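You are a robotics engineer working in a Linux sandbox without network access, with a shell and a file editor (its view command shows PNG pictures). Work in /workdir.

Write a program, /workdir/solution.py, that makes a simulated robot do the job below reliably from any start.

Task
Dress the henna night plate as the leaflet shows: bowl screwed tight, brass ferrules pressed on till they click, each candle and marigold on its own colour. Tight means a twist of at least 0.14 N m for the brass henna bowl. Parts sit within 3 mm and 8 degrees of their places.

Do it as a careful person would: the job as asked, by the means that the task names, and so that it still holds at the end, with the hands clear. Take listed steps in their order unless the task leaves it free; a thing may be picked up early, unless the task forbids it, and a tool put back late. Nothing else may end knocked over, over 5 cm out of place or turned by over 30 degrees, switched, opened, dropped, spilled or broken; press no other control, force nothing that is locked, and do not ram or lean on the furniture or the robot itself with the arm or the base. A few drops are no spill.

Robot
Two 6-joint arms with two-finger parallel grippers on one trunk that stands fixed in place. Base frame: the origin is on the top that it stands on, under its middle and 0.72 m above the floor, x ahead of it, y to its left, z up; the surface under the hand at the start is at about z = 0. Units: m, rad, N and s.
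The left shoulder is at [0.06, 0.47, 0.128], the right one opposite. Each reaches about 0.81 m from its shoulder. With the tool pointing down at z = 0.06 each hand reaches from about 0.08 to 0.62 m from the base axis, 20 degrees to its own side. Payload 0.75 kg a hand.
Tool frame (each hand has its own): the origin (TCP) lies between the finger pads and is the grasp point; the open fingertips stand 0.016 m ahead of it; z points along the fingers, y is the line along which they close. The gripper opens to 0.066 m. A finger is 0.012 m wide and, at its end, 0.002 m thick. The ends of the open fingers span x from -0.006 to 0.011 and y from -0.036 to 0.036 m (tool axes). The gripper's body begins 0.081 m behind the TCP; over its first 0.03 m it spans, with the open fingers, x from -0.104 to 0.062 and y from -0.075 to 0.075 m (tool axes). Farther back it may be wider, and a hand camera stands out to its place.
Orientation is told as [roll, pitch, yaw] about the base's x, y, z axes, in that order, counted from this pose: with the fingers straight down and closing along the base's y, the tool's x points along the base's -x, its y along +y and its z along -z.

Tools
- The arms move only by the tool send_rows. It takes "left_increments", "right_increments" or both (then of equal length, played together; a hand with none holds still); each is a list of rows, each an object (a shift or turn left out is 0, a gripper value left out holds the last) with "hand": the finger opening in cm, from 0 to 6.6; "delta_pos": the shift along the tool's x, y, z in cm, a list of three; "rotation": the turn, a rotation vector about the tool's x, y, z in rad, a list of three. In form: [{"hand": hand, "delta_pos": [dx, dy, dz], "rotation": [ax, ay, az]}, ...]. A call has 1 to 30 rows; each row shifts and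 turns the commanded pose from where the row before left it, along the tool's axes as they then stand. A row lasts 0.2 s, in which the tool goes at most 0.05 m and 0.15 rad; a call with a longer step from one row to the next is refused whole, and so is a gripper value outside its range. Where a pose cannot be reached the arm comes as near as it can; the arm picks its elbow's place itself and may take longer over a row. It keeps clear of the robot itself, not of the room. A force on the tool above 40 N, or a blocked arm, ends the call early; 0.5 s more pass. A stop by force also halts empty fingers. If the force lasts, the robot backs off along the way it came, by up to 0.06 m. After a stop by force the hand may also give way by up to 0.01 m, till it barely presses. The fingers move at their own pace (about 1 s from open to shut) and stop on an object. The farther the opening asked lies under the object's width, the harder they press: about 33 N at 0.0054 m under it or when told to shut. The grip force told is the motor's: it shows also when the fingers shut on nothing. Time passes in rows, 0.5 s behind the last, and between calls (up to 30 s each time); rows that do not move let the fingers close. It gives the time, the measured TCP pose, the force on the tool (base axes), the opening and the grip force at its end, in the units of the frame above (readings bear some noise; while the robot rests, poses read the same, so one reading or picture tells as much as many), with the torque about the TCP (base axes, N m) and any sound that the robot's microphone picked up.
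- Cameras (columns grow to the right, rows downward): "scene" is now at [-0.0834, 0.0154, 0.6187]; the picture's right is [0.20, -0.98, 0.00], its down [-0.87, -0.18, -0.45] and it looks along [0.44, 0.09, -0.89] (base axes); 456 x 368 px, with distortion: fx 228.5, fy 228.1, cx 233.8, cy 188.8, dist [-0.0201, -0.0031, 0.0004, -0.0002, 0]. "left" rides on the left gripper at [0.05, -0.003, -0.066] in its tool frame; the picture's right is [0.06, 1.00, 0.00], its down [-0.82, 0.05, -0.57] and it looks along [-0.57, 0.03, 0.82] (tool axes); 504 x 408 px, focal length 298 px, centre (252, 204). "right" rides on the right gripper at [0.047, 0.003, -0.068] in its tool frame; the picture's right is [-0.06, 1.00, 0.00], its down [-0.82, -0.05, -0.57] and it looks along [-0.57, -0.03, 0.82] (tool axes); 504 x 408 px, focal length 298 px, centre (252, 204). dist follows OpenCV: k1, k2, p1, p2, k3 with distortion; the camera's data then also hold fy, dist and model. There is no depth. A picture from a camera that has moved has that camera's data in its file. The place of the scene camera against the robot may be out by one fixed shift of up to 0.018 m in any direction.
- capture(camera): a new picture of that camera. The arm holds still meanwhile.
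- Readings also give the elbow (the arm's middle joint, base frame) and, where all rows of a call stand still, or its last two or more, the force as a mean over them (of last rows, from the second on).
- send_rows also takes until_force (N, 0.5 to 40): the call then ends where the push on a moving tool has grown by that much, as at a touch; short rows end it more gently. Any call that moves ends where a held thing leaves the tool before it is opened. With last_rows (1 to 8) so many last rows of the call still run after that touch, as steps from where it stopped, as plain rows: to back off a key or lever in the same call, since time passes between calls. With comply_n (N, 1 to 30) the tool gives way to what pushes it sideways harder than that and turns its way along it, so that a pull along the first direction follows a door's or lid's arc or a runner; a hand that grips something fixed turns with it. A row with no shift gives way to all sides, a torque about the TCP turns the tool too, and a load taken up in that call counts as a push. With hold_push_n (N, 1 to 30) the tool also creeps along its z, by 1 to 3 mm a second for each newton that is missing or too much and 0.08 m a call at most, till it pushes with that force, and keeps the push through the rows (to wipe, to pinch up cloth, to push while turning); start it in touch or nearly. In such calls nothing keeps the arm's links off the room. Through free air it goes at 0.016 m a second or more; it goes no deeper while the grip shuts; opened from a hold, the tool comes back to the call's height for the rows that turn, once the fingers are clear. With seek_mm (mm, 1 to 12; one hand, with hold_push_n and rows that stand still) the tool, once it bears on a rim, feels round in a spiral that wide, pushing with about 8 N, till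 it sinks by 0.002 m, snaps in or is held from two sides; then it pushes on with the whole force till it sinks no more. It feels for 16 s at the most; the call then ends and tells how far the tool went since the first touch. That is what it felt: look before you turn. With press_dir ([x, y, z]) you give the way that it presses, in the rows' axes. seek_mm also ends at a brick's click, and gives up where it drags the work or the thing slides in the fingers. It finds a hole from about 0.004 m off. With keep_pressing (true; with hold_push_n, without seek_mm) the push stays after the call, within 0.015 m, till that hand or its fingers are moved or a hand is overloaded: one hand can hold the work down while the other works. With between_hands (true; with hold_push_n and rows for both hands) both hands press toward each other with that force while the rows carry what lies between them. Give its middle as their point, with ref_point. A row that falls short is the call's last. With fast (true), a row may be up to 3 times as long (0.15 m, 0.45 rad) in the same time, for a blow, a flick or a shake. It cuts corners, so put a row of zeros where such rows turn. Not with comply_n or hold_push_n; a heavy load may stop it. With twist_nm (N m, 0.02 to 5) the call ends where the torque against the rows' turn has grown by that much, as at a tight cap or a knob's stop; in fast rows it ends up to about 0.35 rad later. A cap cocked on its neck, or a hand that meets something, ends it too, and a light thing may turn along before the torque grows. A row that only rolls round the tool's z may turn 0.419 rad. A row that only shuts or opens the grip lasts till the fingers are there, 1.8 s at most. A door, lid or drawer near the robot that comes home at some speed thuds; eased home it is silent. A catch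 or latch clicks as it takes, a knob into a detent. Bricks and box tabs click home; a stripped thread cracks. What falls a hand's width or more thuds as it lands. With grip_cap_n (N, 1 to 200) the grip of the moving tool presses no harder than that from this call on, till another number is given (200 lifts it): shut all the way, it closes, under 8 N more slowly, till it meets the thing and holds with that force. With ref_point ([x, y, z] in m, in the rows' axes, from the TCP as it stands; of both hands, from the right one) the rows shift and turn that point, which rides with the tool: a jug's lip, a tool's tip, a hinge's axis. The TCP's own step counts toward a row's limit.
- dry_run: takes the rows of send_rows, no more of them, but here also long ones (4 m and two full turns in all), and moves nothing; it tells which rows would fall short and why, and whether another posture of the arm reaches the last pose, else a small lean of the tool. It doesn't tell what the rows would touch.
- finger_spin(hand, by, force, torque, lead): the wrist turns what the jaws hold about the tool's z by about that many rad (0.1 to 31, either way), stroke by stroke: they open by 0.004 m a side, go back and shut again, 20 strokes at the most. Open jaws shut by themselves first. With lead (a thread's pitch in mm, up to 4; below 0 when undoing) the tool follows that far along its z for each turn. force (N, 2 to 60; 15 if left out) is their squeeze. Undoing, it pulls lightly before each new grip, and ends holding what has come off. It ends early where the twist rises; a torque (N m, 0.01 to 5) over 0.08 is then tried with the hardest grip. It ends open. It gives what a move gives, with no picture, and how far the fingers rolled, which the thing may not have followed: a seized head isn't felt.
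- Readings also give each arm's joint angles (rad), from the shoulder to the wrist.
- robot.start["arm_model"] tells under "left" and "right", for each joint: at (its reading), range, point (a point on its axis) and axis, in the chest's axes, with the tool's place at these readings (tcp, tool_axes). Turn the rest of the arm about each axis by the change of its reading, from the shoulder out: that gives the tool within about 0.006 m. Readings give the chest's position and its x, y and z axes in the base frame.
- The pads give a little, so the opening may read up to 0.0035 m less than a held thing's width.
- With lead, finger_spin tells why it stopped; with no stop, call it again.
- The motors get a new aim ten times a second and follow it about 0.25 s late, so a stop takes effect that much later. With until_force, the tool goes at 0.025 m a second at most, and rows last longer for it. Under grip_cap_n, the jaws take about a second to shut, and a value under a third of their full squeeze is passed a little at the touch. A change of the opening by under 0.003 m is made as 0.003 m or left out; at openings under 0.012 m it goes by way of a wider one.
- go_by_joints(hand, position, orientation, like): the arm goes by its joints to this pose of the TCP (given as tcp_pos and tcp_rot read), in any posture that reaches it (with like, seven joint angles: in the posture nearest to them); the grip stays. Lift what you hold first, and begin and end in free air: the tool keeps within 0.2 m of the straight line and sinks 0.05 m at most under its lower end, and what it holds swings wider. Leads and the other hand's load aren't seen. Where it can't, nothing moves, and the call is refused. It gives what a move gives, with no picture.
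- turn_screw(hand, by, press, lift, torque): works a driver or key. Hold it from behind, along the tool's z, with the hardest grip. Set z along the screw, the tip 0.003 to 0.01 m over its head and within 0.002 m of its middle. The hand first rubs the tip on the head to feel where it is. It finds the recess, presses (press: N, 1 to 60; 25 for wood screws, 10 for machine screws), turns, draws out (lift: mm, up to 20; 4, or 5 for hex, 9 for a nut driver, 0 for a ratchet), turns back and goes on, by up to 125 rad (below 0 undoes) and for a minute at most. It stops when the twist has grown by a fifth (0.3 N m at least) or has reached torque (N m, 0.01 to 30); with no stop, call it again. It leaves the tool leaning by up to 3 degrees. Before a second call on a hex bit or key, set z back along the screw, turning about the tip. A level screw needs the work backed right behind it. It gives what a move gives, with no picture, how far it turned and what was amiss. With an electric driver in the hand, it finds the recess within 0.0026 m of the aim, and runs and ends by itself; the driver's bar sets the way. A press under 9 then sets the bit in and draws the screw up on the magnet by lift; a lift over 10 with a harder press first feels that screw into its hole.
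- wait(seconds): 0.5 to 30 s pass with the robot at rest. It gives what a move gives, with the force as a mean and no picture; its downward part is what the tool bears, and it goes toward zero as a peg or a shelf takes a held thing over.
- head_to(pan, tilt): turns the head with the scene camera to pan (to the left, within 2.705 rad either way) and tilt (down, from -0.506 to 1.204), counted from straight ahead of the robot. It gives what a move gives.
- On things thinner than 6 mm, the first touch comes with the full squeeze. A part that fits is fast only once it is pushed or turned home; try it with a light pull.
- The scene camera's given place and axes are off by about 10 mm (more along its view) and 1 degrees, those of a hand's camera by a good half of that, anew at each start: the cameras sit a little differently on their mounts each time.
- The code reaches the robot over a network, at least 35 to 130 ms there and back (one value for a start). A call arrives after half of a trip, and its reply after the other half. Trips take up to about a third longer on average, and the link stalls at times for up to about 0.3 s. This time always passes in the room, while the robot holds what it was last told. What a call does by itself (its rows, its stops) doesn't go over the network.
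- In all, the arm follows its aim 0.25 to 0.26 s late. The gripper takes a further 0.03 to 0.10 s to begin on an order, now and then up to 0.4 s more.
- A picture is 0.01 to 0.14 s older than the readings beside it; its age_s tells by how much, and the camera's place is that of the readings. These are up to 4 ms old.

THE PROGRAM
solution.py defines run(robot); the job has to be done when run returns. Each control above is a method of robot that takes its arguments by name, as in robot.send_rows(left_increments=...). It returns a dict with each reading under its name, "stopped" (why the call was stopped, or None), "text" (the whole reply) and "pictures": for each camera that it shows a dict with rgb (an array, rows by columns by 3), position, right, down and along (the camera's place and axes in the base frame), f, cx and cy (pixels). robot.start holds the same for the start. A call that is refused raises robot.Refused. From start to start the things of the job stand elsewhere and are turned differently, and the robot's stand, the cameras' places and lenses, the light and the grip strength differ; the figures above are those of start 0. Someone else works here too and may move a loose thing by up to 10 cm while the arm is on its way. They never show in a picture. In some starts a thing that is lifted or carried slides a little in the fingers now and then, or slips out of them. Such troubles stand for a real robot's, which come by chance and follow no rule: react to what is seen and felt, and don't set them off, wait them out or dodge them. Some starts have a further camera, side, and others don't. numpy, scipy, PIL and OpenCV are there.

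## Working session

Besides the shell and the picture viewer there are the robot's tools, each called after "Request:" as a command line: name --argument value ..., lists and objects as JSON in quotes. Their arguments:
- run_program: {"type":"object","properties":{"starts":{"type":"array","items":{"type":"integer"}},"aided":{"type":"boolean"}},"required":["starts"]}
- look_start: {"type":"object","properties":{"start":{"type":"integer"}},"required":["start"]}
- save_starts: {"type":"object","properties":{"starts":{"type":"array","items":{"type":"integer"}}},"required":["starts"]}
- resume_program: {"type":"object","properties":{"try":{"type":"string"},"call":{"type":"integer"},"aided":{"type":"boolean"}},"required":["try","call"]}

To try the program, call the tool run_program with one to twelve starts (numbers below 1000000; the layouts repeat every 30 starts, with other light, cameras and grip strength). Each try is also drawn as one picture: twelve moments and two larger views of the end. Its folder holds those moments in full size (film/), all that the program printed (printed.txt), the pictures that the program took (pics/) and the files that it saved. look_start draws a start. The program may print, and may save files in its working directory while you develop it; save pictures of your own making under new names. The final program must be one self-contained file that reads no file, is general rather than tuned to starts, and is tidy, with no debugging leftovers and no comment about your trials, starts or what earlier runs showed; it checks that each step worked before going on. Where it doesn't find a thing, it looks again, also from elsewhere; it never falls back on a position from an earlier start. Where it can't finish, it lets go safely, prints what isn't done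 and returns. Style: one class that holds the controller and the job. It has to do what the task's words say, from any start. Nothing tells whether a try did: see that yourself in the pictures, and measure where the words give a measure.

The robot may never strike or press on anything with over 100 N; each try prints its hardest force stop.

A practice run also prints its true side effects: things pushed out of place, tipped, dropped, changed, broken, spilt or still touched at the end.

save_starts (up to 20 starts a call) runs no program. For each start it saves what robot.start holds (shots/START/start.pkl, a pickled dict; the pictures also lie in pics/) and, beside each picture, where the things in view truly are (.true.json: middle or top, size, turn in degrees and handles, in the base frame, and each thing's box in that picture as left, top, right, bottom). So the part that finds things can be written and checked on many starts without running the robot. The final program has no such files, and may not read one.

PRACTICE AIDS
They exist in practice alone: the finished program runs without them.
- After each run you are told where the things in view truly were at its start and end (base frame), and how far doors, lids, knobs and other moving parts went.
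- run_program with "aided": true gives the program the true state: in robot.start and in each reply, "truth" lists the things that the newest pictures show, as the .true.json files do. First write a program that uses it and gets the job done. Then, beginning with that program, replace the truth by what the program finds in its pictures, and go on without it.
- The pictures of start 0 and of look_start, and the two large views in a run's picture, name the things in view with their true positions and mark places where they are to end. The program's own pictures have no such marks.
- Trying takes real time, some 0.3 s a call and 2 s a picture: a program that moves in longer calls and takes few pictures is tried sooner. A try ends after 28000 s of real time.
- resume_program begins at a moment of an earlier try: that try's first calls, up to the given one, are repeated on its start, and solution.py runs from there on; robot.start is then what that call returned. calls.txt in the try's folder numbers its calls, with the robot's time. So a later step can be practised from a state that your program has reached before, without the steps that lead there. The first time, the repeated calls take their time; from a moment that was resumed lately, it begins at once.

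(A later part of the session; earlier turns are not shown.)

```bash
cd /workdir && ls dev dev/src runs 2>/dev/null | head -100 && wc -l dev/src/* && cat dev/mk.sh && cat dev/src/00_head.py dev/src/01_col.py dev/src/02_geo.py dev/src/09_class.py
```

```text
dev:
a.png
arm0.pkl
arm1.pkl
arm3.pkl
b.png
base.py
c1.py
c2.py
cal0.pkl
cal1.pkl
cal3.pkl
dbg.py
e1.py
e2.py
e3.py
e4.py
e5.py
e6.py
e7.py
k1.py
k2.py
kin.py
l1.py
m0.png
m1.png
m2.png
mk.sh
mock.py
mont.py
off.py
p6
pm.py
pnp.py
pnp6.pkl
s0_left.png
s0_right.png
s0_scene.png
src
sv.py
t1.py
t2.py
t3.py
t4.py
t5.py
t6.py
t7.py
t8.py
x.py

dev/src:
00_head.py
01_col.py
02_geo.py
09_class.py
10_arm.py
20_see.py
22_part.py
24_find.py
30_room.py
40_ready.py
44_survey.py
50_plan.py

runs:
002_start1
004_start0
005_start0
006_start0
007_start0
007_start1
007_start3
008_start0
009_start0
010_start14
010_start2
010_start22
010_start26
010_start6
010_start8
011_start0
012_start0
013_start0
  123 dev/src/00_head.py
   43 dev/src/01_col.py
   30 dev/src/02_geo.py
   19 dev/src/09_class.py
  167 dev/src/10_arm.py
  187 dev/src/20_see.py
  143 dev/src/22_part.py
  137 dev/src/24_find.py
  119 dev/src/30_room.py
   48 dev/src/40_ready.py
   83 dev/src/44_survey.py
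   97 dev/src/50_plan.py
 1196 total
#!/bin/bash
# mk.sh experiment.py [checkpoint.pkl] : head + class + experiment
cd /workdir; cat dev/src/0*.py dev/src/1*.py dev/src/[2-8]*.py dev/dbg.py $1 2>/dev/null > solution.py
if [ -n "$2" ]; then python3 -c "import base64,zlib;print('RESUME=%r'%base64.b64encode(zlib.compress(open('$2','rb').read())))" >> solution.py; fi
python3 -c "import ast;ast.parse(open('solution.py').read())"
"""Dress the henna night plate: bowl, ferrules, marigolds and candles, in the leaflet's order."""
from types import SimpleNamespace

import cv2
import numpy as np
from scipy.spatial.transform import Rotation

SIDES = ("left", "right")
OTHER = {"left": "right", "right": "left"}
UP = np.array([0.0, 0.0, 1.0])


def unit(v):
    return v / np.linalg.norm(v)


def turn(vector):
    """Rotation matrix of a rotation vector."""
    return cv2.Rodrigues(np.asarray(vector, float))[0]


def turn_of(matrix):
    """Rotation vector of a rotation matrix."""
    return Rotation.from_matrix(matrix).as_rotvec()


def rx(a):
    c, s = np.cos(a), np.sin(a)
    return np.array([[1, 0, 0], [0, c, -s], [0, s, c]])


def ry(a):
    c, s = np.cos(a), np.sin(a)
    return np.array([[c, 0, s], [0, 1, 0], [-s, 0, c]])


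def rz(a):
    c, s = np.cos(a), np.sin(a)
    return np.array([[c, -s, 0], [s, c, 0], [0, 0, 1]])


def frame(position, axes=None):
    """A pose as a 4 x 4 matrix."""
    pose = np.eye(4)
    pose[:3, 3] = position
    if axes is not None:
        pose[:3, :3] = axes
    return pose


def inverse(pose):
    return frame(-pose[:3, :3].T @ pose[:3, 3], pose[:3, :3].T)


def carry(pose, points):
    """Points given in the frame `pose`, told in the outer frame."""
    return points @ pose[:3, :3].T + pose[:3, 3]


def nudged(pose, change):
    """The pose shifted by change[:3] and turned by change[3:], both in its own axes."""
    return pose @ frame(change[:3], turn(change[3:]))


def shifted(pose, shift):
    return frame(pose[:3, 3] + shift, pose[:3, :3])


def circle(count, start=0.0):
    """Points of the unit circle in the plane z = 0."""
    angles = start + np.arange(count) * 2 * np.pi / count
    return np.stack([np.cos(angles), np.sin(angles), 0 * angles], -1)


RING = circle(32)


def fit(residuals, spread, rounds=4, soft=None):
    """Gauss-Newton about zero. `spread` is each unknown's prior; residuals beyond `soft` count less."""
    spread = np.asarray(spread, float)
    z = np.zeros(len(spread))
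    for _ in range(rounds):
        r = residuals(z * spread)
        slope = np.array([(residuals((z + d) * spread) - r) * 1e4 for d in 1e-4 * np.eye(len(z))]).T
        weighted = slope.T if soft is None else slope.T / (1 + (r / soft) ** 2)
        z -= np.linalg.solve(weighted @ slope + np.eye(len(z)), weighted @ r + z)
    return z * spread


def tool_axes(yaw, lean=0.0):
    """Fingers down, then swung by `lean` towards the heading `yaw`; the camera trails."""
    return rz(yaw) @ ry(-lean) @ DOWN


# The arms: waist, shoulder, elbow, forearm roll, wrist, tool roll.
DOWN = np.diag([-1.0, 1.0, -1.0])
AHEAD = ry(-np.pi / 2) @ DOWN
SHOULDER = {"left": np.array([0.06, 0.47, 0.128]), "right": np.array([0.06, -0.47, 0.128])}
HANDED = {"left": -1.0, "right": 1.0}
UPPER_ARM, FOREARM, HAND = np.array([0.05955, 0.0, 0.3]), 0.3, 0.2
JOINT_LOW = np.array([-2.9, -1.7, 0.42, -2.9, 0.2, -2.95])
JOINT_HIGH = np.array([2.9, 1.15, 3.0, 2.9, 2.12, 2.95])
# A joint rests short of its command: it sags under its load, and friction holds it back either way.
SAG = np.array([0.0, 0.0026, 0.0028, 0.02, 0.015, 0.0])
STICK = np.array([0.0035, 0.002, 0.002, 0.004, 0.0055, 0.0045])
STICK_PER_LOAD = np.array([0.0, 0.0016, 0.0025, 0.0, 0.0, 0.0])

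# The plate, in its own frame: the origin is the middle of its painted face.
FACE_HEIGHT, PLATE_RADIUS, RIM_HEIGHT = 0.004, 0.124, 0.021
RIM = ((0.111, 0.0), (0.126, -0.004), (0.126, 0.018), (0.119, 0.018))
MOUTH_HEIGHT = {"marigold": 0.017, "candle": 0.034}
FLOWERS = 0.089 * circle(8)
FLOWER_COLOURS = ("orange", "red", "pink", "green") * 2
# Rings of painted dots: their middles, their radius, the channel that shows them, dark or bright.
DOT_RINGS = ((0.041 * circle(16), 0.0046, 1, -1), (0.052 * circle(24), 0.0048, 2, 1), (0.109 * circle(48), 0.0027, 1, -1))


class Trouble(Exception):
    """A step that did not work."""


class NoWay(Trouble):
    """A pose that the arm can't get to."""


# Hue from and to (degrees), least saturation and greatest brightness, with the table top counted as white.
HUES = {"yellow": (44, 75, 0.45, 999), "green": (95, 190, 0.28, 999), "pink": (285, 338, 0.3, 999),
        "red": (339, 371, 0.5, 999), "orange": (9, 29, 0.6, 999), "brass": (26, 50, 0.6, 999), "henna": (48, 95, 0.15, 120),
        "stem": (66, 175, 0.25, 170)}
ALIKE = {"pink": ("pink",), "red": ("red",), "orange": ("orange",), "brass": ("orange",), "green": ("green",),
         "stem": ("green",), "henna": ()}


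def shape(profile, painted, heart, grip, rests):
    """A turned part: its (radius, height) outline in mm from the foot up, the pieces that are not of its own
    colour, the heights of its bulk and of the grip on it, and the tilts (degrees) at which it comes to rest."""
    profile = np.array(profile) / 1000
    return SimpleNamespace(profile=profile, painted=painted, heart=heart / 1000, grip=grip / 1000,
                           rests=np.radians(rests),
                           length=profile[-1, 1], radius=profile[:, 0].max())


SHAPES = {
    "bowl": shape([(0, 0), (18.7, 0), (18.8, 3.1), (9, 8), (9, 14), (23.6, 23.9), (28.2, 32.6), (28.4, 45.8), (27, 45.8),
                   (0, 45.8)], {8: "henna"}, 34, 41, (0, 74, 170)),
    "ferrule": shape([(0, 0), (13.8, 0), (13.7, 1.5), (12.35, 5), (12.35, 30), (13.8, 33.9), (0, 33.9)], {}, 17, 17, (0, 90, 180)),
    "marigold": shape([(0, 0), (2.7, 0), (2.8, 11.2), (7.3, 14.2), (10.4, 16.9), (16, 20.6), (16.6, 25.4), (14.6, 30.2),
                       (9.8, 33.8), (4.9, 35.4), (0, 35.4)], dict.fromkeys(range(4), "stem"), 25, 24, (0, 52, 84, 108, 131, 155, 180)),
    "candle": shape([(0, 0), (8.7, 0), (8.7, 69.7), (3.1, 78.3), (0, 78.3)], {}, 40, 55, (0, 90)),
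}
BOWL_RIM = 0.0265 * circle(80) + 0.0458 * UP
PART_BALLS = {"bowl": [(0, 0, 8, 10)] + [(*(15 * p[:2]), 37, 15) for p in circle(8)] + [(*(14 * p[:2]), 4, 6) for p in circle(6)],
              "ferrule": [(0, 0, 17, 13)] + [(*(7.5 * p[:2]), z, 7.5) for p in circle(6) for z in (6, 28)],
              "marigold": [(0, 0, 3, 3.5), (0, 0, 10, 4)] + [(*(7 * p[:2]), 25, 10.5) for p in circle(6)],
              "candle": [(0, 0, z, 9.5) for z in (8, 20, 32, 44, 56, 68, 76)]}
PARTS = (("bowl", "brass", 1), ("ferrule", "brass", 4), ("marigold", "pink", 2), ("marigold", "orange", 2),
         ("candle", "green", 2), ("candle", "red", 2))

# The leaflet leans back from its front edge; its printed plates (to the left, up the sheet, two radii) mark it.
LEAFLET_LEAN, LEAFLET_SIZE = 0.49, (0.42, 0.305)
PRINTS = np.array([(152, 195, 45, 32), (-49, 191, 45, 32), (-149, 191, 45, 32), (152, 47, 45, 32), (25, 64, 69, 48),
                   (-126, 69, 52, 52)]) / 1000
BLOCK_SIZE, BLOCK_HEIGHT = 0.1, 0.02
CELL = 0.004
TABLE = np.stack(np.meshgrid(np.arange(-0.08, 0.72, CELL), np.arange(-0.52, 0.64, CELL), [0.0], indexing="ij"), -1)[:, :, 0]
SURE = {"bowl": 0.16, "ferrule": 0.2, "marigold": 0.27, "candle": 0.25}

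# The hand as balls (x, y, z, radius) in the tool's frame; a finger's y counts from its pad.
OPEN = 0.066
FINGER = np.array([[x + s * half, y, z, radius] for s in (-1, 1) for x, half, y, z, radius in (
    (0.004, 0.003, 0.0012, 0.0125, 0.003), (0.003, 0.004, 0.004, 0.003, 0.0045), (0.002, 0.006, 0.007, -0.008, 0.0065),
    (0.001, 0.009, 0.01, -0.023, 0.009), (0.0, 0.014, 0.017, -0.047, 0.014))])
FINGER_CORNERS = np.array([[x, y, z] for xs, ys, z in (((-0.001, 0.0085), (0, 0.002), 0.0155), ((-0.027, 0.027), (0.003, 0.03), -0.045),
                                                      ((-0.02, 0.02), (0.003, 0.03), -0.068)) for x in xs for y in ys])
GRIPPER = np.array([[x, y, -0.087, 0.017] for x in (-0.008, 0.008) for y in (-0.063, -0.032, 0, 0.032, 0.063)]
                   + [[x, y, z, 0.016] for x, z in ((-0.101, -0.112), (-0.075, -0.122)) for y in (-0.011, 0.011)]
                   + [[0.05, 0, -0.084, 0.013], [-0.015, 0, -0.12, 0.033], [-0.008, 0, -0.16, 0.035]])

# The robot's mast and arm bases, the walls, and the neighbouring work place on the right.
MAST = np.array([[0.02 - 0.25 * z, 0.0, z, 0.028] for z in np.arange(0.09, 0.5, 0.03)])
FIXED_RINGS = [(0.0, 0.0, 0.0, 0.05, 0.07), (0.06, 0.47, 0.0, 0.11, 0.16), (0.06, -0.47, 0.0, 0.11, 0.16)]
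FIXED_BOXES = [(frame([1.25, 0.0, 0.0]), np.array([0.5, 2, 2])), (frame([0.0, 1.16, 0.0]), np.array([2, 0.5, 2])),
               (frame([0.5, -1.09, 0.0]), np.array([0.33, 0.5, 0.13])), (frame([0.7, -1.0, 0.0], ry(0.49)), np.array([0.18, 0.5, 0.4]))]
# Until the table has been surveyed, the hands stay out of where things may stand.
UNSURVEYED = {"table": (frame([0.3, 0.0, 0.0]), np.array([0.6, 1.0, 0.085])),
              "leaflet": (frame([0.71, 0.08, 0.0], ry(0.35)), np.array([0.2, 0.36, 0.36]))}

# Grips. An angle is the tool's lean against the part's axis; the costs weigh against one more regrip.
ANGLES = np.arange(-170, 181, 10)
PINCH = {"bowl": (0.003, 0, 0.007), "ferrule": (0.003, 0, 0.007), "marigold": (0.003, 0, 0.006), "candle": (0.003, 0, 0.01)}
SPAN = {"bowl": OPEN, "ferrule": 0.042, "marigold": 0.048, "candle": 0.034}
FITTING = {"bowl": {0: 0.0},
           "ferrule": {-20: 0.4, -10: 0.2, 0: 0.0, 10: 0.0, 20: 0.1, 30: 0.4},
           "marigold": {-40: 1.2, 0: 0.8, 10: 0.5, 20: 0.2, 30: 0.0, 40: 0.1, 50: 0.3},
           "candle": {-40: 0.8, -20: 0.4, 0: 0.2, 10: 0.1, 20: 0.0, 30: 0.1, 40: 0.3, 50: 0.7}}
LYING = {"bowl": 74, "ferrule": 90, "marigold": 84, "candle": 90}


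class HennaPlate:
    """The controller of both arms and the job they do."""

    def __init__(self, robot):
        self.robot = robot
        self.reply = robot.start
        self.arm = {}
        for side in SIDES:
            picture = robot.start["pictures"][side]
            axes = Rotation.from_matrix(np.array([picture["right"], picture["down"], picture["along"]]).T)
            mount = inverse(self.chain(side, self.joints(side))[0]) @ frame(picture["position"], axes.as_matrix())
            self.arm[side] = SimpleNamespace(command=self.joints(side), lead=np.zeros((2, 6)), offset=np.zeros(6),
                                             base=np.eye(4), mount=mount, told_mount=mount, white=None, held=None)
        self.plate = self.leaflet = None
        self.parts, self.blocks = [], []
        self.boxes = dict(UNSURVEYED)
        self.random = np.random.default_rng(0)
```

```bash
cd /workdir && cat dev/src/10_arm.py dev/src/20_see.py
```

```text
    # ------------------------------------------------------------------ kinematics

    @staticmethod
    def chain(side, q):
        """Tool pose, elbow, wrist and the six joint axes of an ideal arm."""
        sign = HANDED[side]
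        waist = rz(sign * q[0])
        upper = waist @ ry(q[1])
        fore = upper @ ry(q[2] - np.pi / 2)
        rolled = fore @ rx(sign * q[3])
        hand = rolled @ ry(q[4]) @ rx(sign * q[5])
        elbow = SHOULDER[side] + upper @ UPPER_ARM
        wrist = elbow + FOREARM * fore[:, 0]
        axes = np.array([sign * UP, waist[:, 1], waist[:, 1], sign * fore[:, 0], rolled[:, 1], sign * hand[:, 0]])
        return frame(wrist + HAND * hand[:, 0], hand @ AHEAD), elbow, wrist, axes

    @staticmethod
    def unchain(side, pose):
        """Joint angles of an ideal arm, elbow up; None beyond its reach."""
        sign, upper = HANDED[side], np.linalg.norm(UPPER_ARM)
        wrist = pose[:3, 3] - HAND * pose[:3, 2] - SHOULDER[side]
        span = np.linalg.norm(wrist)
        if not 0.05 < span < upper + FOREARM:
            return None
        heading, crank = np.arctan2(wrist[1], wrist[0]), np.arctan2(UPPER_ARM[0], UPPER_ARM[2])
        shoulder = np.arccos(wrist[2] / span) - crank - np.arccos((upper**2 + span**2 - FOREARM**2) / (2 * upper * span))
        elbow = np.pi + crank - np.arccos((upper**2 + FOREARM**2 - span**2) / (2 * upper * FOREARM))
        m = (rz(heading) @ ry(shoulder + elbow - np.pi / 2)).T @ pose[:3, :3] @ AHEAD.T
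        return np.array([sign * heading, shoulder, elbow, sign * np.arctan2(m[1, 0], -m[2, 0]),
                         np.arccos(np.clip(m[0, 0], -1, 1)), sign * np.arctan2(m[0, 1], m[0, 2])])

    def tool(self, side, q=None):
        """Where the tool truly is at these readings (by default the present ones)."""
        arm = self.arm[side]
        return arm.base @ self.chain(side, (self.joints(side) if q is None else q) + arm.offset)[0]

    def solve(self, side, pose):
        """Readings that truly put the tool at the pose; None outside the arm's working range."""
        arm = self.arm[side]
        q = self.unchain(side, inverse(arm.base) @ pose)
        if q is None:
            return None
        q -= arm.offset
        return q if np.all(q > JOINT_LOW) and np.all(q < JOINT_HIGH) else None

    def weight_torques(self, side, q):
        """What the arm's own weight asks of each joint (N m)."""
        tool, elbow, wrist, axes = self.chain(side, q)
        centres = np.array([0.3 * SHOULDER[side] + 0.7 * elbow, 0.4 * elbow + 0.6 * wrist,
                            carry(tool, np.array([-0.017, 0.0, -0.1]))])
        moments = np.cross(centres, -UP) * np.array([[7.8], [7.2], [7.0]])
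        pivots = np.cross([SHOULDER[side], elbow, wrist], -UP) * np.array([[22.0], [14.2], [7.0]])
        about = [moments[i:].sum(0) - pivots[i] for i in range(3)]
        return np.einsum("ij,ij->i", axes, [about[0], about[0], about[1], about[2], about[2], about[2]])

    # ------------------------------------------------------------------ motion

    def call(self, name, **arguments):
        self.reply = getattr(self.robot, name)(**arguments)
        return self.reply

    def joints(self, side):
        """Joint angles as the motors read them."""
        axes = Rotation.from_euler("xyz", self.reply[side + "_tcp_rot"]).as_matrix() @ DOWN
        return self.unchain(side, frame(self.reply[side + "_tcp_pos"], axes))

    def jump(self, side, q):
        """Go to joint angles by the robot's own planner, which also pins down the commanded pose."""
        pose = self.chain(side, q)[0]
        rot = Rotation.from_matrix(pose[:3, :3] @ DOWN).as_euler("xyz")
        self.call("go_by_joints", hand=side, position=pose[:3, 3].tolist(), orientation=rot.tolist(),
                  like=np.insert(q, 2, 0.0).tolist())
        self.arm[side].command = np.array(q, float)

    def send(self, side, commands, hand=None, **options):
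        """Play a list of commanded joint angles as rows. Returns why it stopped early, or None."""
        rows, ends = [], []
        last = self.arm[side].command
        for command in commands:
            a, b = self.chain(side, last)[0], self.chain(side, command)[0]
            step = inverse(a) @ b
            count = int(max(np.linalg.norm(step[:3, 3]) / 0.045, np.linalg.norm(turn_of(step[:3, :3])) / 0.14)) + 1
            for i in range(1, count + 1):
                ends.append(last + (command - last) * i / count)
                b = self.chain(side, ends[-1])[0]
                step = inverse(a) @ b
                rows.append({"delta_pos": (100 * step[:3, 3]).tolist(), "rotation": turn_of(step[:3, :3]).tolist()})
                a = b
            last = command
        if hand is not None:
            rows[0]["hand"] = 100 * hand
        for i in range(0, len(rows), 30):
            self.call("send_rows", **{side + "_increments": rows[i:i + 30]}, **options)
            if self.reply["stopped"]:
                self.arm[side].command = self.joints(side)
                return self.reply["stopped"]
            self.arm[side].command = ends[:i + 30][-1]
        return None

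    def lead(self, side, q, rising):
        """How far the command has to lie beyond the angles q for joints that are rising or falling."""
        load = self.weight_torques(side, q)
        stick = STICK + STICK_PER_LOAD * np.abs(load)
        learnt = self.arm[side].lead
        return np.where(rising, stick + learnt[1], learnt[0] - stick) - SAG * load

    def follow(self, side, path, **options):
        """Lead the joints along a path in spite of their friction. Returns why it stopped early, or None."""
        arm = self.arm[side]
        now = self.joints(side)
        command, commands, run = arm.command, [], np.zeros(6)
        for q in path:
            step = q - now
            moving = np.abs(step) > 6e-4
            command = np.where(moving, q + self.lead(side, q, step > 0), command)
            run = np.where(moving, np.where(run * step > 0, run, 0) + step, run)
            now = np.where(moving, q, now)
            commands.append(command)
        stopped = self.send(side, commands, **options)
        if not stopped and "until_force" not in options:
            reached = self.joints(side)
            for j in np.flatnonzero(np.abs(run) > 0.0015):
                arm.lead[int(run[j] > 0), j] += np.clip(0.5 * (now[j] - reached[j]), -0.004, 0.004)
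        return stopped

    def line_path(self, side, start, goal, pace=0.02):
        """Waypoints on the straight line between two true poses; None if it leaves the working range."""
        shift, twist = goal[:3, 3] - start[:3, 3], turn_of(start[:3, :3].T @ goal[:3, :3])
        path = [self.solve(side, frame(start[:3, 3] + s * shift, start[:3, :3] @ turn(s * twist)))
                for s in self.eased(max(np.linalg.norm(shift) / pace, np.linalg.norm(twist) / 0.1))]
        return None if any(q is None for q in path) else path

    def slide(self, side, goal, pace=0.02, **options):
        """Move the tool straight to a true pose."""
        path = self.line_path(side, self.tool(side), goal, pace)
        if path is None:
            raise NoWay("a straight move leaves the arm's reach")
        return self.follow(side, path, **options)

    def settle(self, side, goal, within=0.0008, tries=4):
        """Correct what friction left between the tool and its goal."""
        for _ in range(tries):
            miss = inverse(goal) @ self.tool(side)
            if np.linalg.norm(miss[:3, 3]) < within and np.linalg.norm(turn_of(miss[:3, :3])) < 0.01:
                break
            self.slide(side, goal)

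    def grip(self, side, opening, force=200):
        """Open or shut the fingers; returns the opening they came to."""
        self.call("send_rows", **{side + "_increments": [{"hand": 100 * opening}]}, grip_cap_n=force)
        return self.reply[side + "_opening"]

    def swing_path(self, side, start, goal, pace=0.04):
        """Waypoints on the straight line in joint space, easing out at the end."""
        tips = [self.chain(side, start + s * (goal - start))[0] for s in np.linspace(0, 1, 5)]
        length = sum(np.linalg.norm(b[:3, 3] - a[:3, 3]) for a, b in zip(tips, tips[1:]))
        angle = sum(np.linalg.norm(turn_of(a[:3, :3].T @ b[:3, :3])) for a, b in zip(tips, tips[1:]))
        return [start + s * (goal - start) for s in self.eased(max(length / pace, angle / 0.13))]

    @staticmethod
    def eased(steps):
        """Fractions of a way that takes about `steps` full steps, with gentle first and last ones."""
        sizes = np.ones(max(int(np.ceil(steps)), 1))
        if steps > 0.4:
            sizes = np.r_[0.5, sizes[1:], 0.5, 0.15]
        return np.cumsum(sizes) / sizes.sum()

    # ------------------------------------------------------------------ pictures

    def look(self, side):
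        """A picture from a hand's camera, with the camera's true pose."""
        picture = self.robot.capture(camera=side)["pictures"][side]
        return self.make_view(side, picture, self.joints(side), self.reply[side + "_opening"])

    def make_view(self, side, picture, q, opening):
        arm = self.arm[side]
        rgb = np.asarray(picture["rgb"], np.float32)
        smooth = cv2.GaussianBlur(rgb, (0, 0), 1.0)
        if arm.white is None:
            pale = smooth[(smooth.min(2) > 0.55 * smooth.max(2)) & (smooth.max(2) > 90) & (smooth.max(2) < 245)]
            if len(pale) > 5000:
                arm.white = np.median(pale / pale.mean(1, keepdims=True), 0).astype(np.float32)
        white = np.ones(3, np.float32) if arm.white is None else arm.white
        tool = self.tool(side, q)
        view = SimpleNamespace(side=side, q=q, tool=tool, pose=tool @ arm.mount, opening=opening, rgb=rgb / white,
                               focal=picture["f"], centre=np.array([picture["cx"], picture["cy"]]))
        view.hue, view.saturation, view.value = cv2.split(cv2.cvtColor(smooth / white, cv2.COLOR_RGB2HSV))
        view.free, view.colours, view.telling = ~self.fingers_in(view), {}, {}
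        return view

    def paint(self, image, view, points, value=1):
        """Fill in the convex thing that has these corners."""
        ahead = (points - view.pose[:3, 3]) @ view.pose[:3, 2] > 0.005
        if ahead.any():
            pixels = np.clip(self.project(view, points[ahead]), -2e4, 2e4)
            cv2.fillConvexPoly(image, cv2.convexHull((16 * pixels).astype(np.int32)), value, shift=4)

    def fingers_in(self, view):
        """Mask of the fingers: the dark pixels about where the fingers have to be."""
        near = np.zeros(view.value.shape, np.uint8)
        for sign in (-1, 1):
            self.paint(near, view, carry(view.tool, (FINGER_CORNERS + [0, view.opening / 2, 0]) * [1, sign, 1]))
        dark = view.value < 1.7 * np.median(view.value[near > 0]) + 25
        return (cv2.dilate(near, np.ones((25, 25))) > 0) & dark & (view.saturation * view.value < 40)

    @staticmethod
    def project(view, points):
        """Pixels of points given in the base frame."""
        seen = (points - view.pose[:3, 3]) @ view.pose[:3, :3]
        return seen[..., :2] / np.maximum(seen[..., 2:], 1e-3) * view.focal + view.centre

    @staticmethod
    def rays(view, pixels):
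        """Directions, in the base frame, in which these pixels look."""
        flat = (np.asarray(pixels, float) - view.centre) / view.focal
        return np.concatenate([flat, np.ones_like(flat[..., :1])], -1) @ view.pose[:3, :3].T

    def on_level(self, view, pixels, height):
        """Where the rays of these pixels meet a level plane."""
        rays = self.rays(view, pixels)
        return view.pose[:3, 3] + rays * (height - view.pose[2, 3]) / np.minimum(rays[..., 2:], -1e-3)

    @staticmethod
    def sample(image, pixels):
        """The image at fractional pixels; zero outside it."""
        where = np.asarray(pixels, np.float32).reshape(-1, pixels.shape[-2], 2)
        taken = cv2.remap(image.astype(np.float32, copy=False), where, None, cv2.INTER_LINEAR)
        return taken.reshape(pixels.shape[:-1] + image.shape[2:])

    @staticmethod
    def coloured(view, colour):
        """How much each pixel has of one of the job's colours, from 0 to 1."""
        if colour not in view.colours:
            low, high, saturation, value = HUES[colour]
            inside = (high - low) / 2 - np.abs((view.hue - (low + high) / 2 + 180) % 360 - 180)
            margin = np.minimum(np.minimum(inside / 6, (view.saturation - saturation) / 0.2), (value - view.value) / 40)
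            view.colours[colour] = (np.clip(margin + 0.5, 0, 1) * view.free).astype(np.float32)
        return view.colours[colour]

    # ------------------------------------------------------------------ the plate

    def search_plate(self, view):
        """Rough pose of the plate from its yellow face and its flowers; None if it isn't in the picture."""
        cell = 0.004
        xs, ys = np.arange(-0.1, 0.65, cell), np.arange(-0.4, 0.5, cell)
        pixels = self.project(view, np.stack(np.meshgrid(xs, ys, [FACE_HEIGHT], indexing="ij"), -1)[:, :, 0])

        def share(image, radius):
            disc = cv2.getStructuringElement(cv2.MORPH_ELLIPSE, (2 * int(radius / cell) + 1,) * 2).astype(np.float32)
            return cv2.filter2D(self.sample(image, pixels), -1, disc / disc.sum())

        flowers = {colour: share(self.coloured(view, colour), 0.017) for colour in set(FLOWER_COLOURS)}
        face = 6 * share(self.coloured(view, "yellow"), 0.11)
        best = (3.0, None)
        for yaw in np.radians(np.arange(0, 180, 3)):
            score = face.copy()
            for place, colour in zip(FLOWERS @ rz(yaw).T, FLOWER_COLOURS):
                score += np.roll(flowers[colour], -np.round(place[:2] / cell).astype(int), (0, 1))
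            i, k = np.unravel_index(score.argmax(), score.shape)
            if score[i, k] > best[0]:
                best = (score[i, k], frame([xs[i], ys[k], FACE_HEIGHT], rz(yaw)))
        return best[1]

    def find_dots(self, view, plate):
        """For each ring, the painted dots that show, as points in the plane of `plate`."""
        cell, half = 0.0005, 260
        steps = np.arange(-half, half + 1) * cell
        pixels = self.project(view, carry(plate, np.stack(np.meshgrid(steps, steps, [0.0], indexing="ij"), -1)[:, :, 0]))
        flat, free = self.sample(view.rgb, pixels), self.sample(view.free, pixels)
        found = []
        for _, radius, channel, sign in DOT_RINGS:
            size = int((radius + 0.0015) / cell)
            near = np.hypot(*np.mgrid[-size:size + 1, -size:size + 1]) * cell
            match = cv2.matchTemplate(flat[..., channel], (sign * np.tanh((radius - near) / 0.0007)).astype(np.float32),
                                      cv2.TM_CCOEFF_NORMED)
            peak = (match > 0.8) & (match >= cv2.dilate(match, np.ones((7, 7)))) & (free[size:-size, size:-size] > 0.5)
            i, k = np.nonzero(peak[1:-1, 1:-1])
            i, k = i + 1, k + 1
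            fine = [(a - b) / (2 * (a + b - 2 * match[i, k]) - 1e-9)
                    for a, b in ((match[i - 1, k], match[i + 1, k]), (match[i, k - 1], match[i, k + 1]))]
            found.append(np.stack([i + fine[0] + size - half, k + fine[1] + size - half, 0 * i], -1) * cell)
        return found

    def fit_plate(self, view, guess, loose=False):
        """The plate's pose as this picture shows it, from its dots; None if too few agree with the guess.

        Unless `loose`, the plate is taken to lie nearly level and at its height.
        """
        def pair(found, change, reach):
            model, seen = [], []
            for (ring, *_), dots in zip(DOT_RINGS, found):
                if len(dots):
                    gaps = np.linalg.norm(carry(change, ring)[:, None] - dots, axis=2)
                    model.append(ring[gaps.min(1) < reach])
                    seen.append(dots[gaps.argmin(1)[gaps.min(1) < reach]])
            return np.concatenate(model + [np.zeros((0, 3))]), np.concatenate(seen + [np.zeros((0, 3))])

        plate = guess
        spread = [0.02, 0.02, 0.02, 0.08, 0.08, 0.1] if loose else [0.01, 0.01, 0.001, 0.004, 0.004, 0.05]
        found = self.find_dots(view, guess)
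        steps = np.arange(-0.012, 0.0121, 0.002)
        change = max((frame([x, y, 0.0]) for x in steps for y in steps),
                     key=lambda c: len(pair(found[:2], c, 0.003)[0]) - 100 * np.linalg.norm(c[:3, 3]))
        for reach, rings in ((0.0035, 2), (0.004, 3), (0.002, 3), (0.0008, 3)):
            model, seen = pair(found[:rings], change, reach)
            if len(model) < 6:
                return None
            pixels = self.project(view, carry(plate, seen))
            step = fit(lambda x: (self.project(view, carry(nudged(guess, x), model)) - pixels).ravel() / 0.4, spread, 6, 4.0)
            plate, change = nudged(guess, step), np.eye(4)
            if reach > 0.001:
                found = self.find_dots(view, plate)
        misses = np.linalg.norm(self.project(view, carry(plate, model)) - pixels, axis=1)
        view.dots = int((misses < 0.7).sum())
        return plate if view.dots >= max(10, 0.75 * len(model)) else None

    def see_plate(self, view, loose=False):
        """The plate's pose in this picture, looked for afresh if it isn't where it was; None if not seen."""
        plate = None if self.plate is None else self.fit_plate(view, self.plate, loose)
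        if plate is None or view.dots < 20:
            guess = self.search_plate(view)
            if guess is not None and self.plate is not None and guess[:3, 0] @ self.plate[:3, 0] < 0:
                guess = guess @ frame([0, 0, 0], rz(np.pi))
            if guess is not None and (plate is None or np.linalg.norm(guess[:3, 3] - plate[:3, 3]) > 0.008):
                known, dots = plate, getattr(view, "dots", 0)
                plate = self.fit_plate(view, guess, loose)
                if plate is None or (known is not None and view.dots <= dots):
                    plate, view.dots = known, dots
        return plate

    @staticmethod
    def levelled(plate):
        return frame([plate[0, 3], plate[1, 3], FACE_HEIGHT], rz(np.arctan2(plate[1, 0], plate[0, 0])))

    def calibrate(self, sightings):
        """Fit joint offsets, camera mounts and arm bases to (side, readings, plate in the camera's frame).

        Returns each sighting's miss in metres.
        """
        spread = np.r_[[0.007] * 3, [0.012] * 3, 0.02, 0.01, 0.01, 0.04, 0.04, 0.04, [0.001] * 3, 0.003, 0.003]
        guess = self.plate

        def residuals(x):
            self.plate = nudged(guess, np.r_[x[:3], 0, 0, x[3]])
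            for side, y in zip(SIDES, x[4:].reshape(2, -1)):
                arm = self.arm[side]
                arm.mount, arm.offset = nudged(arm.told_mount, y[:6]), y[6:12]
                arm.base = frame(SHOULDER[side] + y[12:15], turn([y[15], y[16], 0])) @ frame(-SHOULDER[side])
            errors = [inverse(self.plate) @ self.tool(side, q) @ self.arm[side].mount @ seen for side, q, seen in sightings]
            return np.ravel([np.r_[e[:3, 3] / 0.0003, turn_of(e[:3, :3]) / 0.0015] for e in errors])

        misses = residuals(fit(residuals, np.r_[0.03, 0.03, 1e-5, 0.1, spread, spread], 4))
        return 0.0003 * np.linalg.norm(misses.reshape(-1, 6)[:, :3], axis=1)
```

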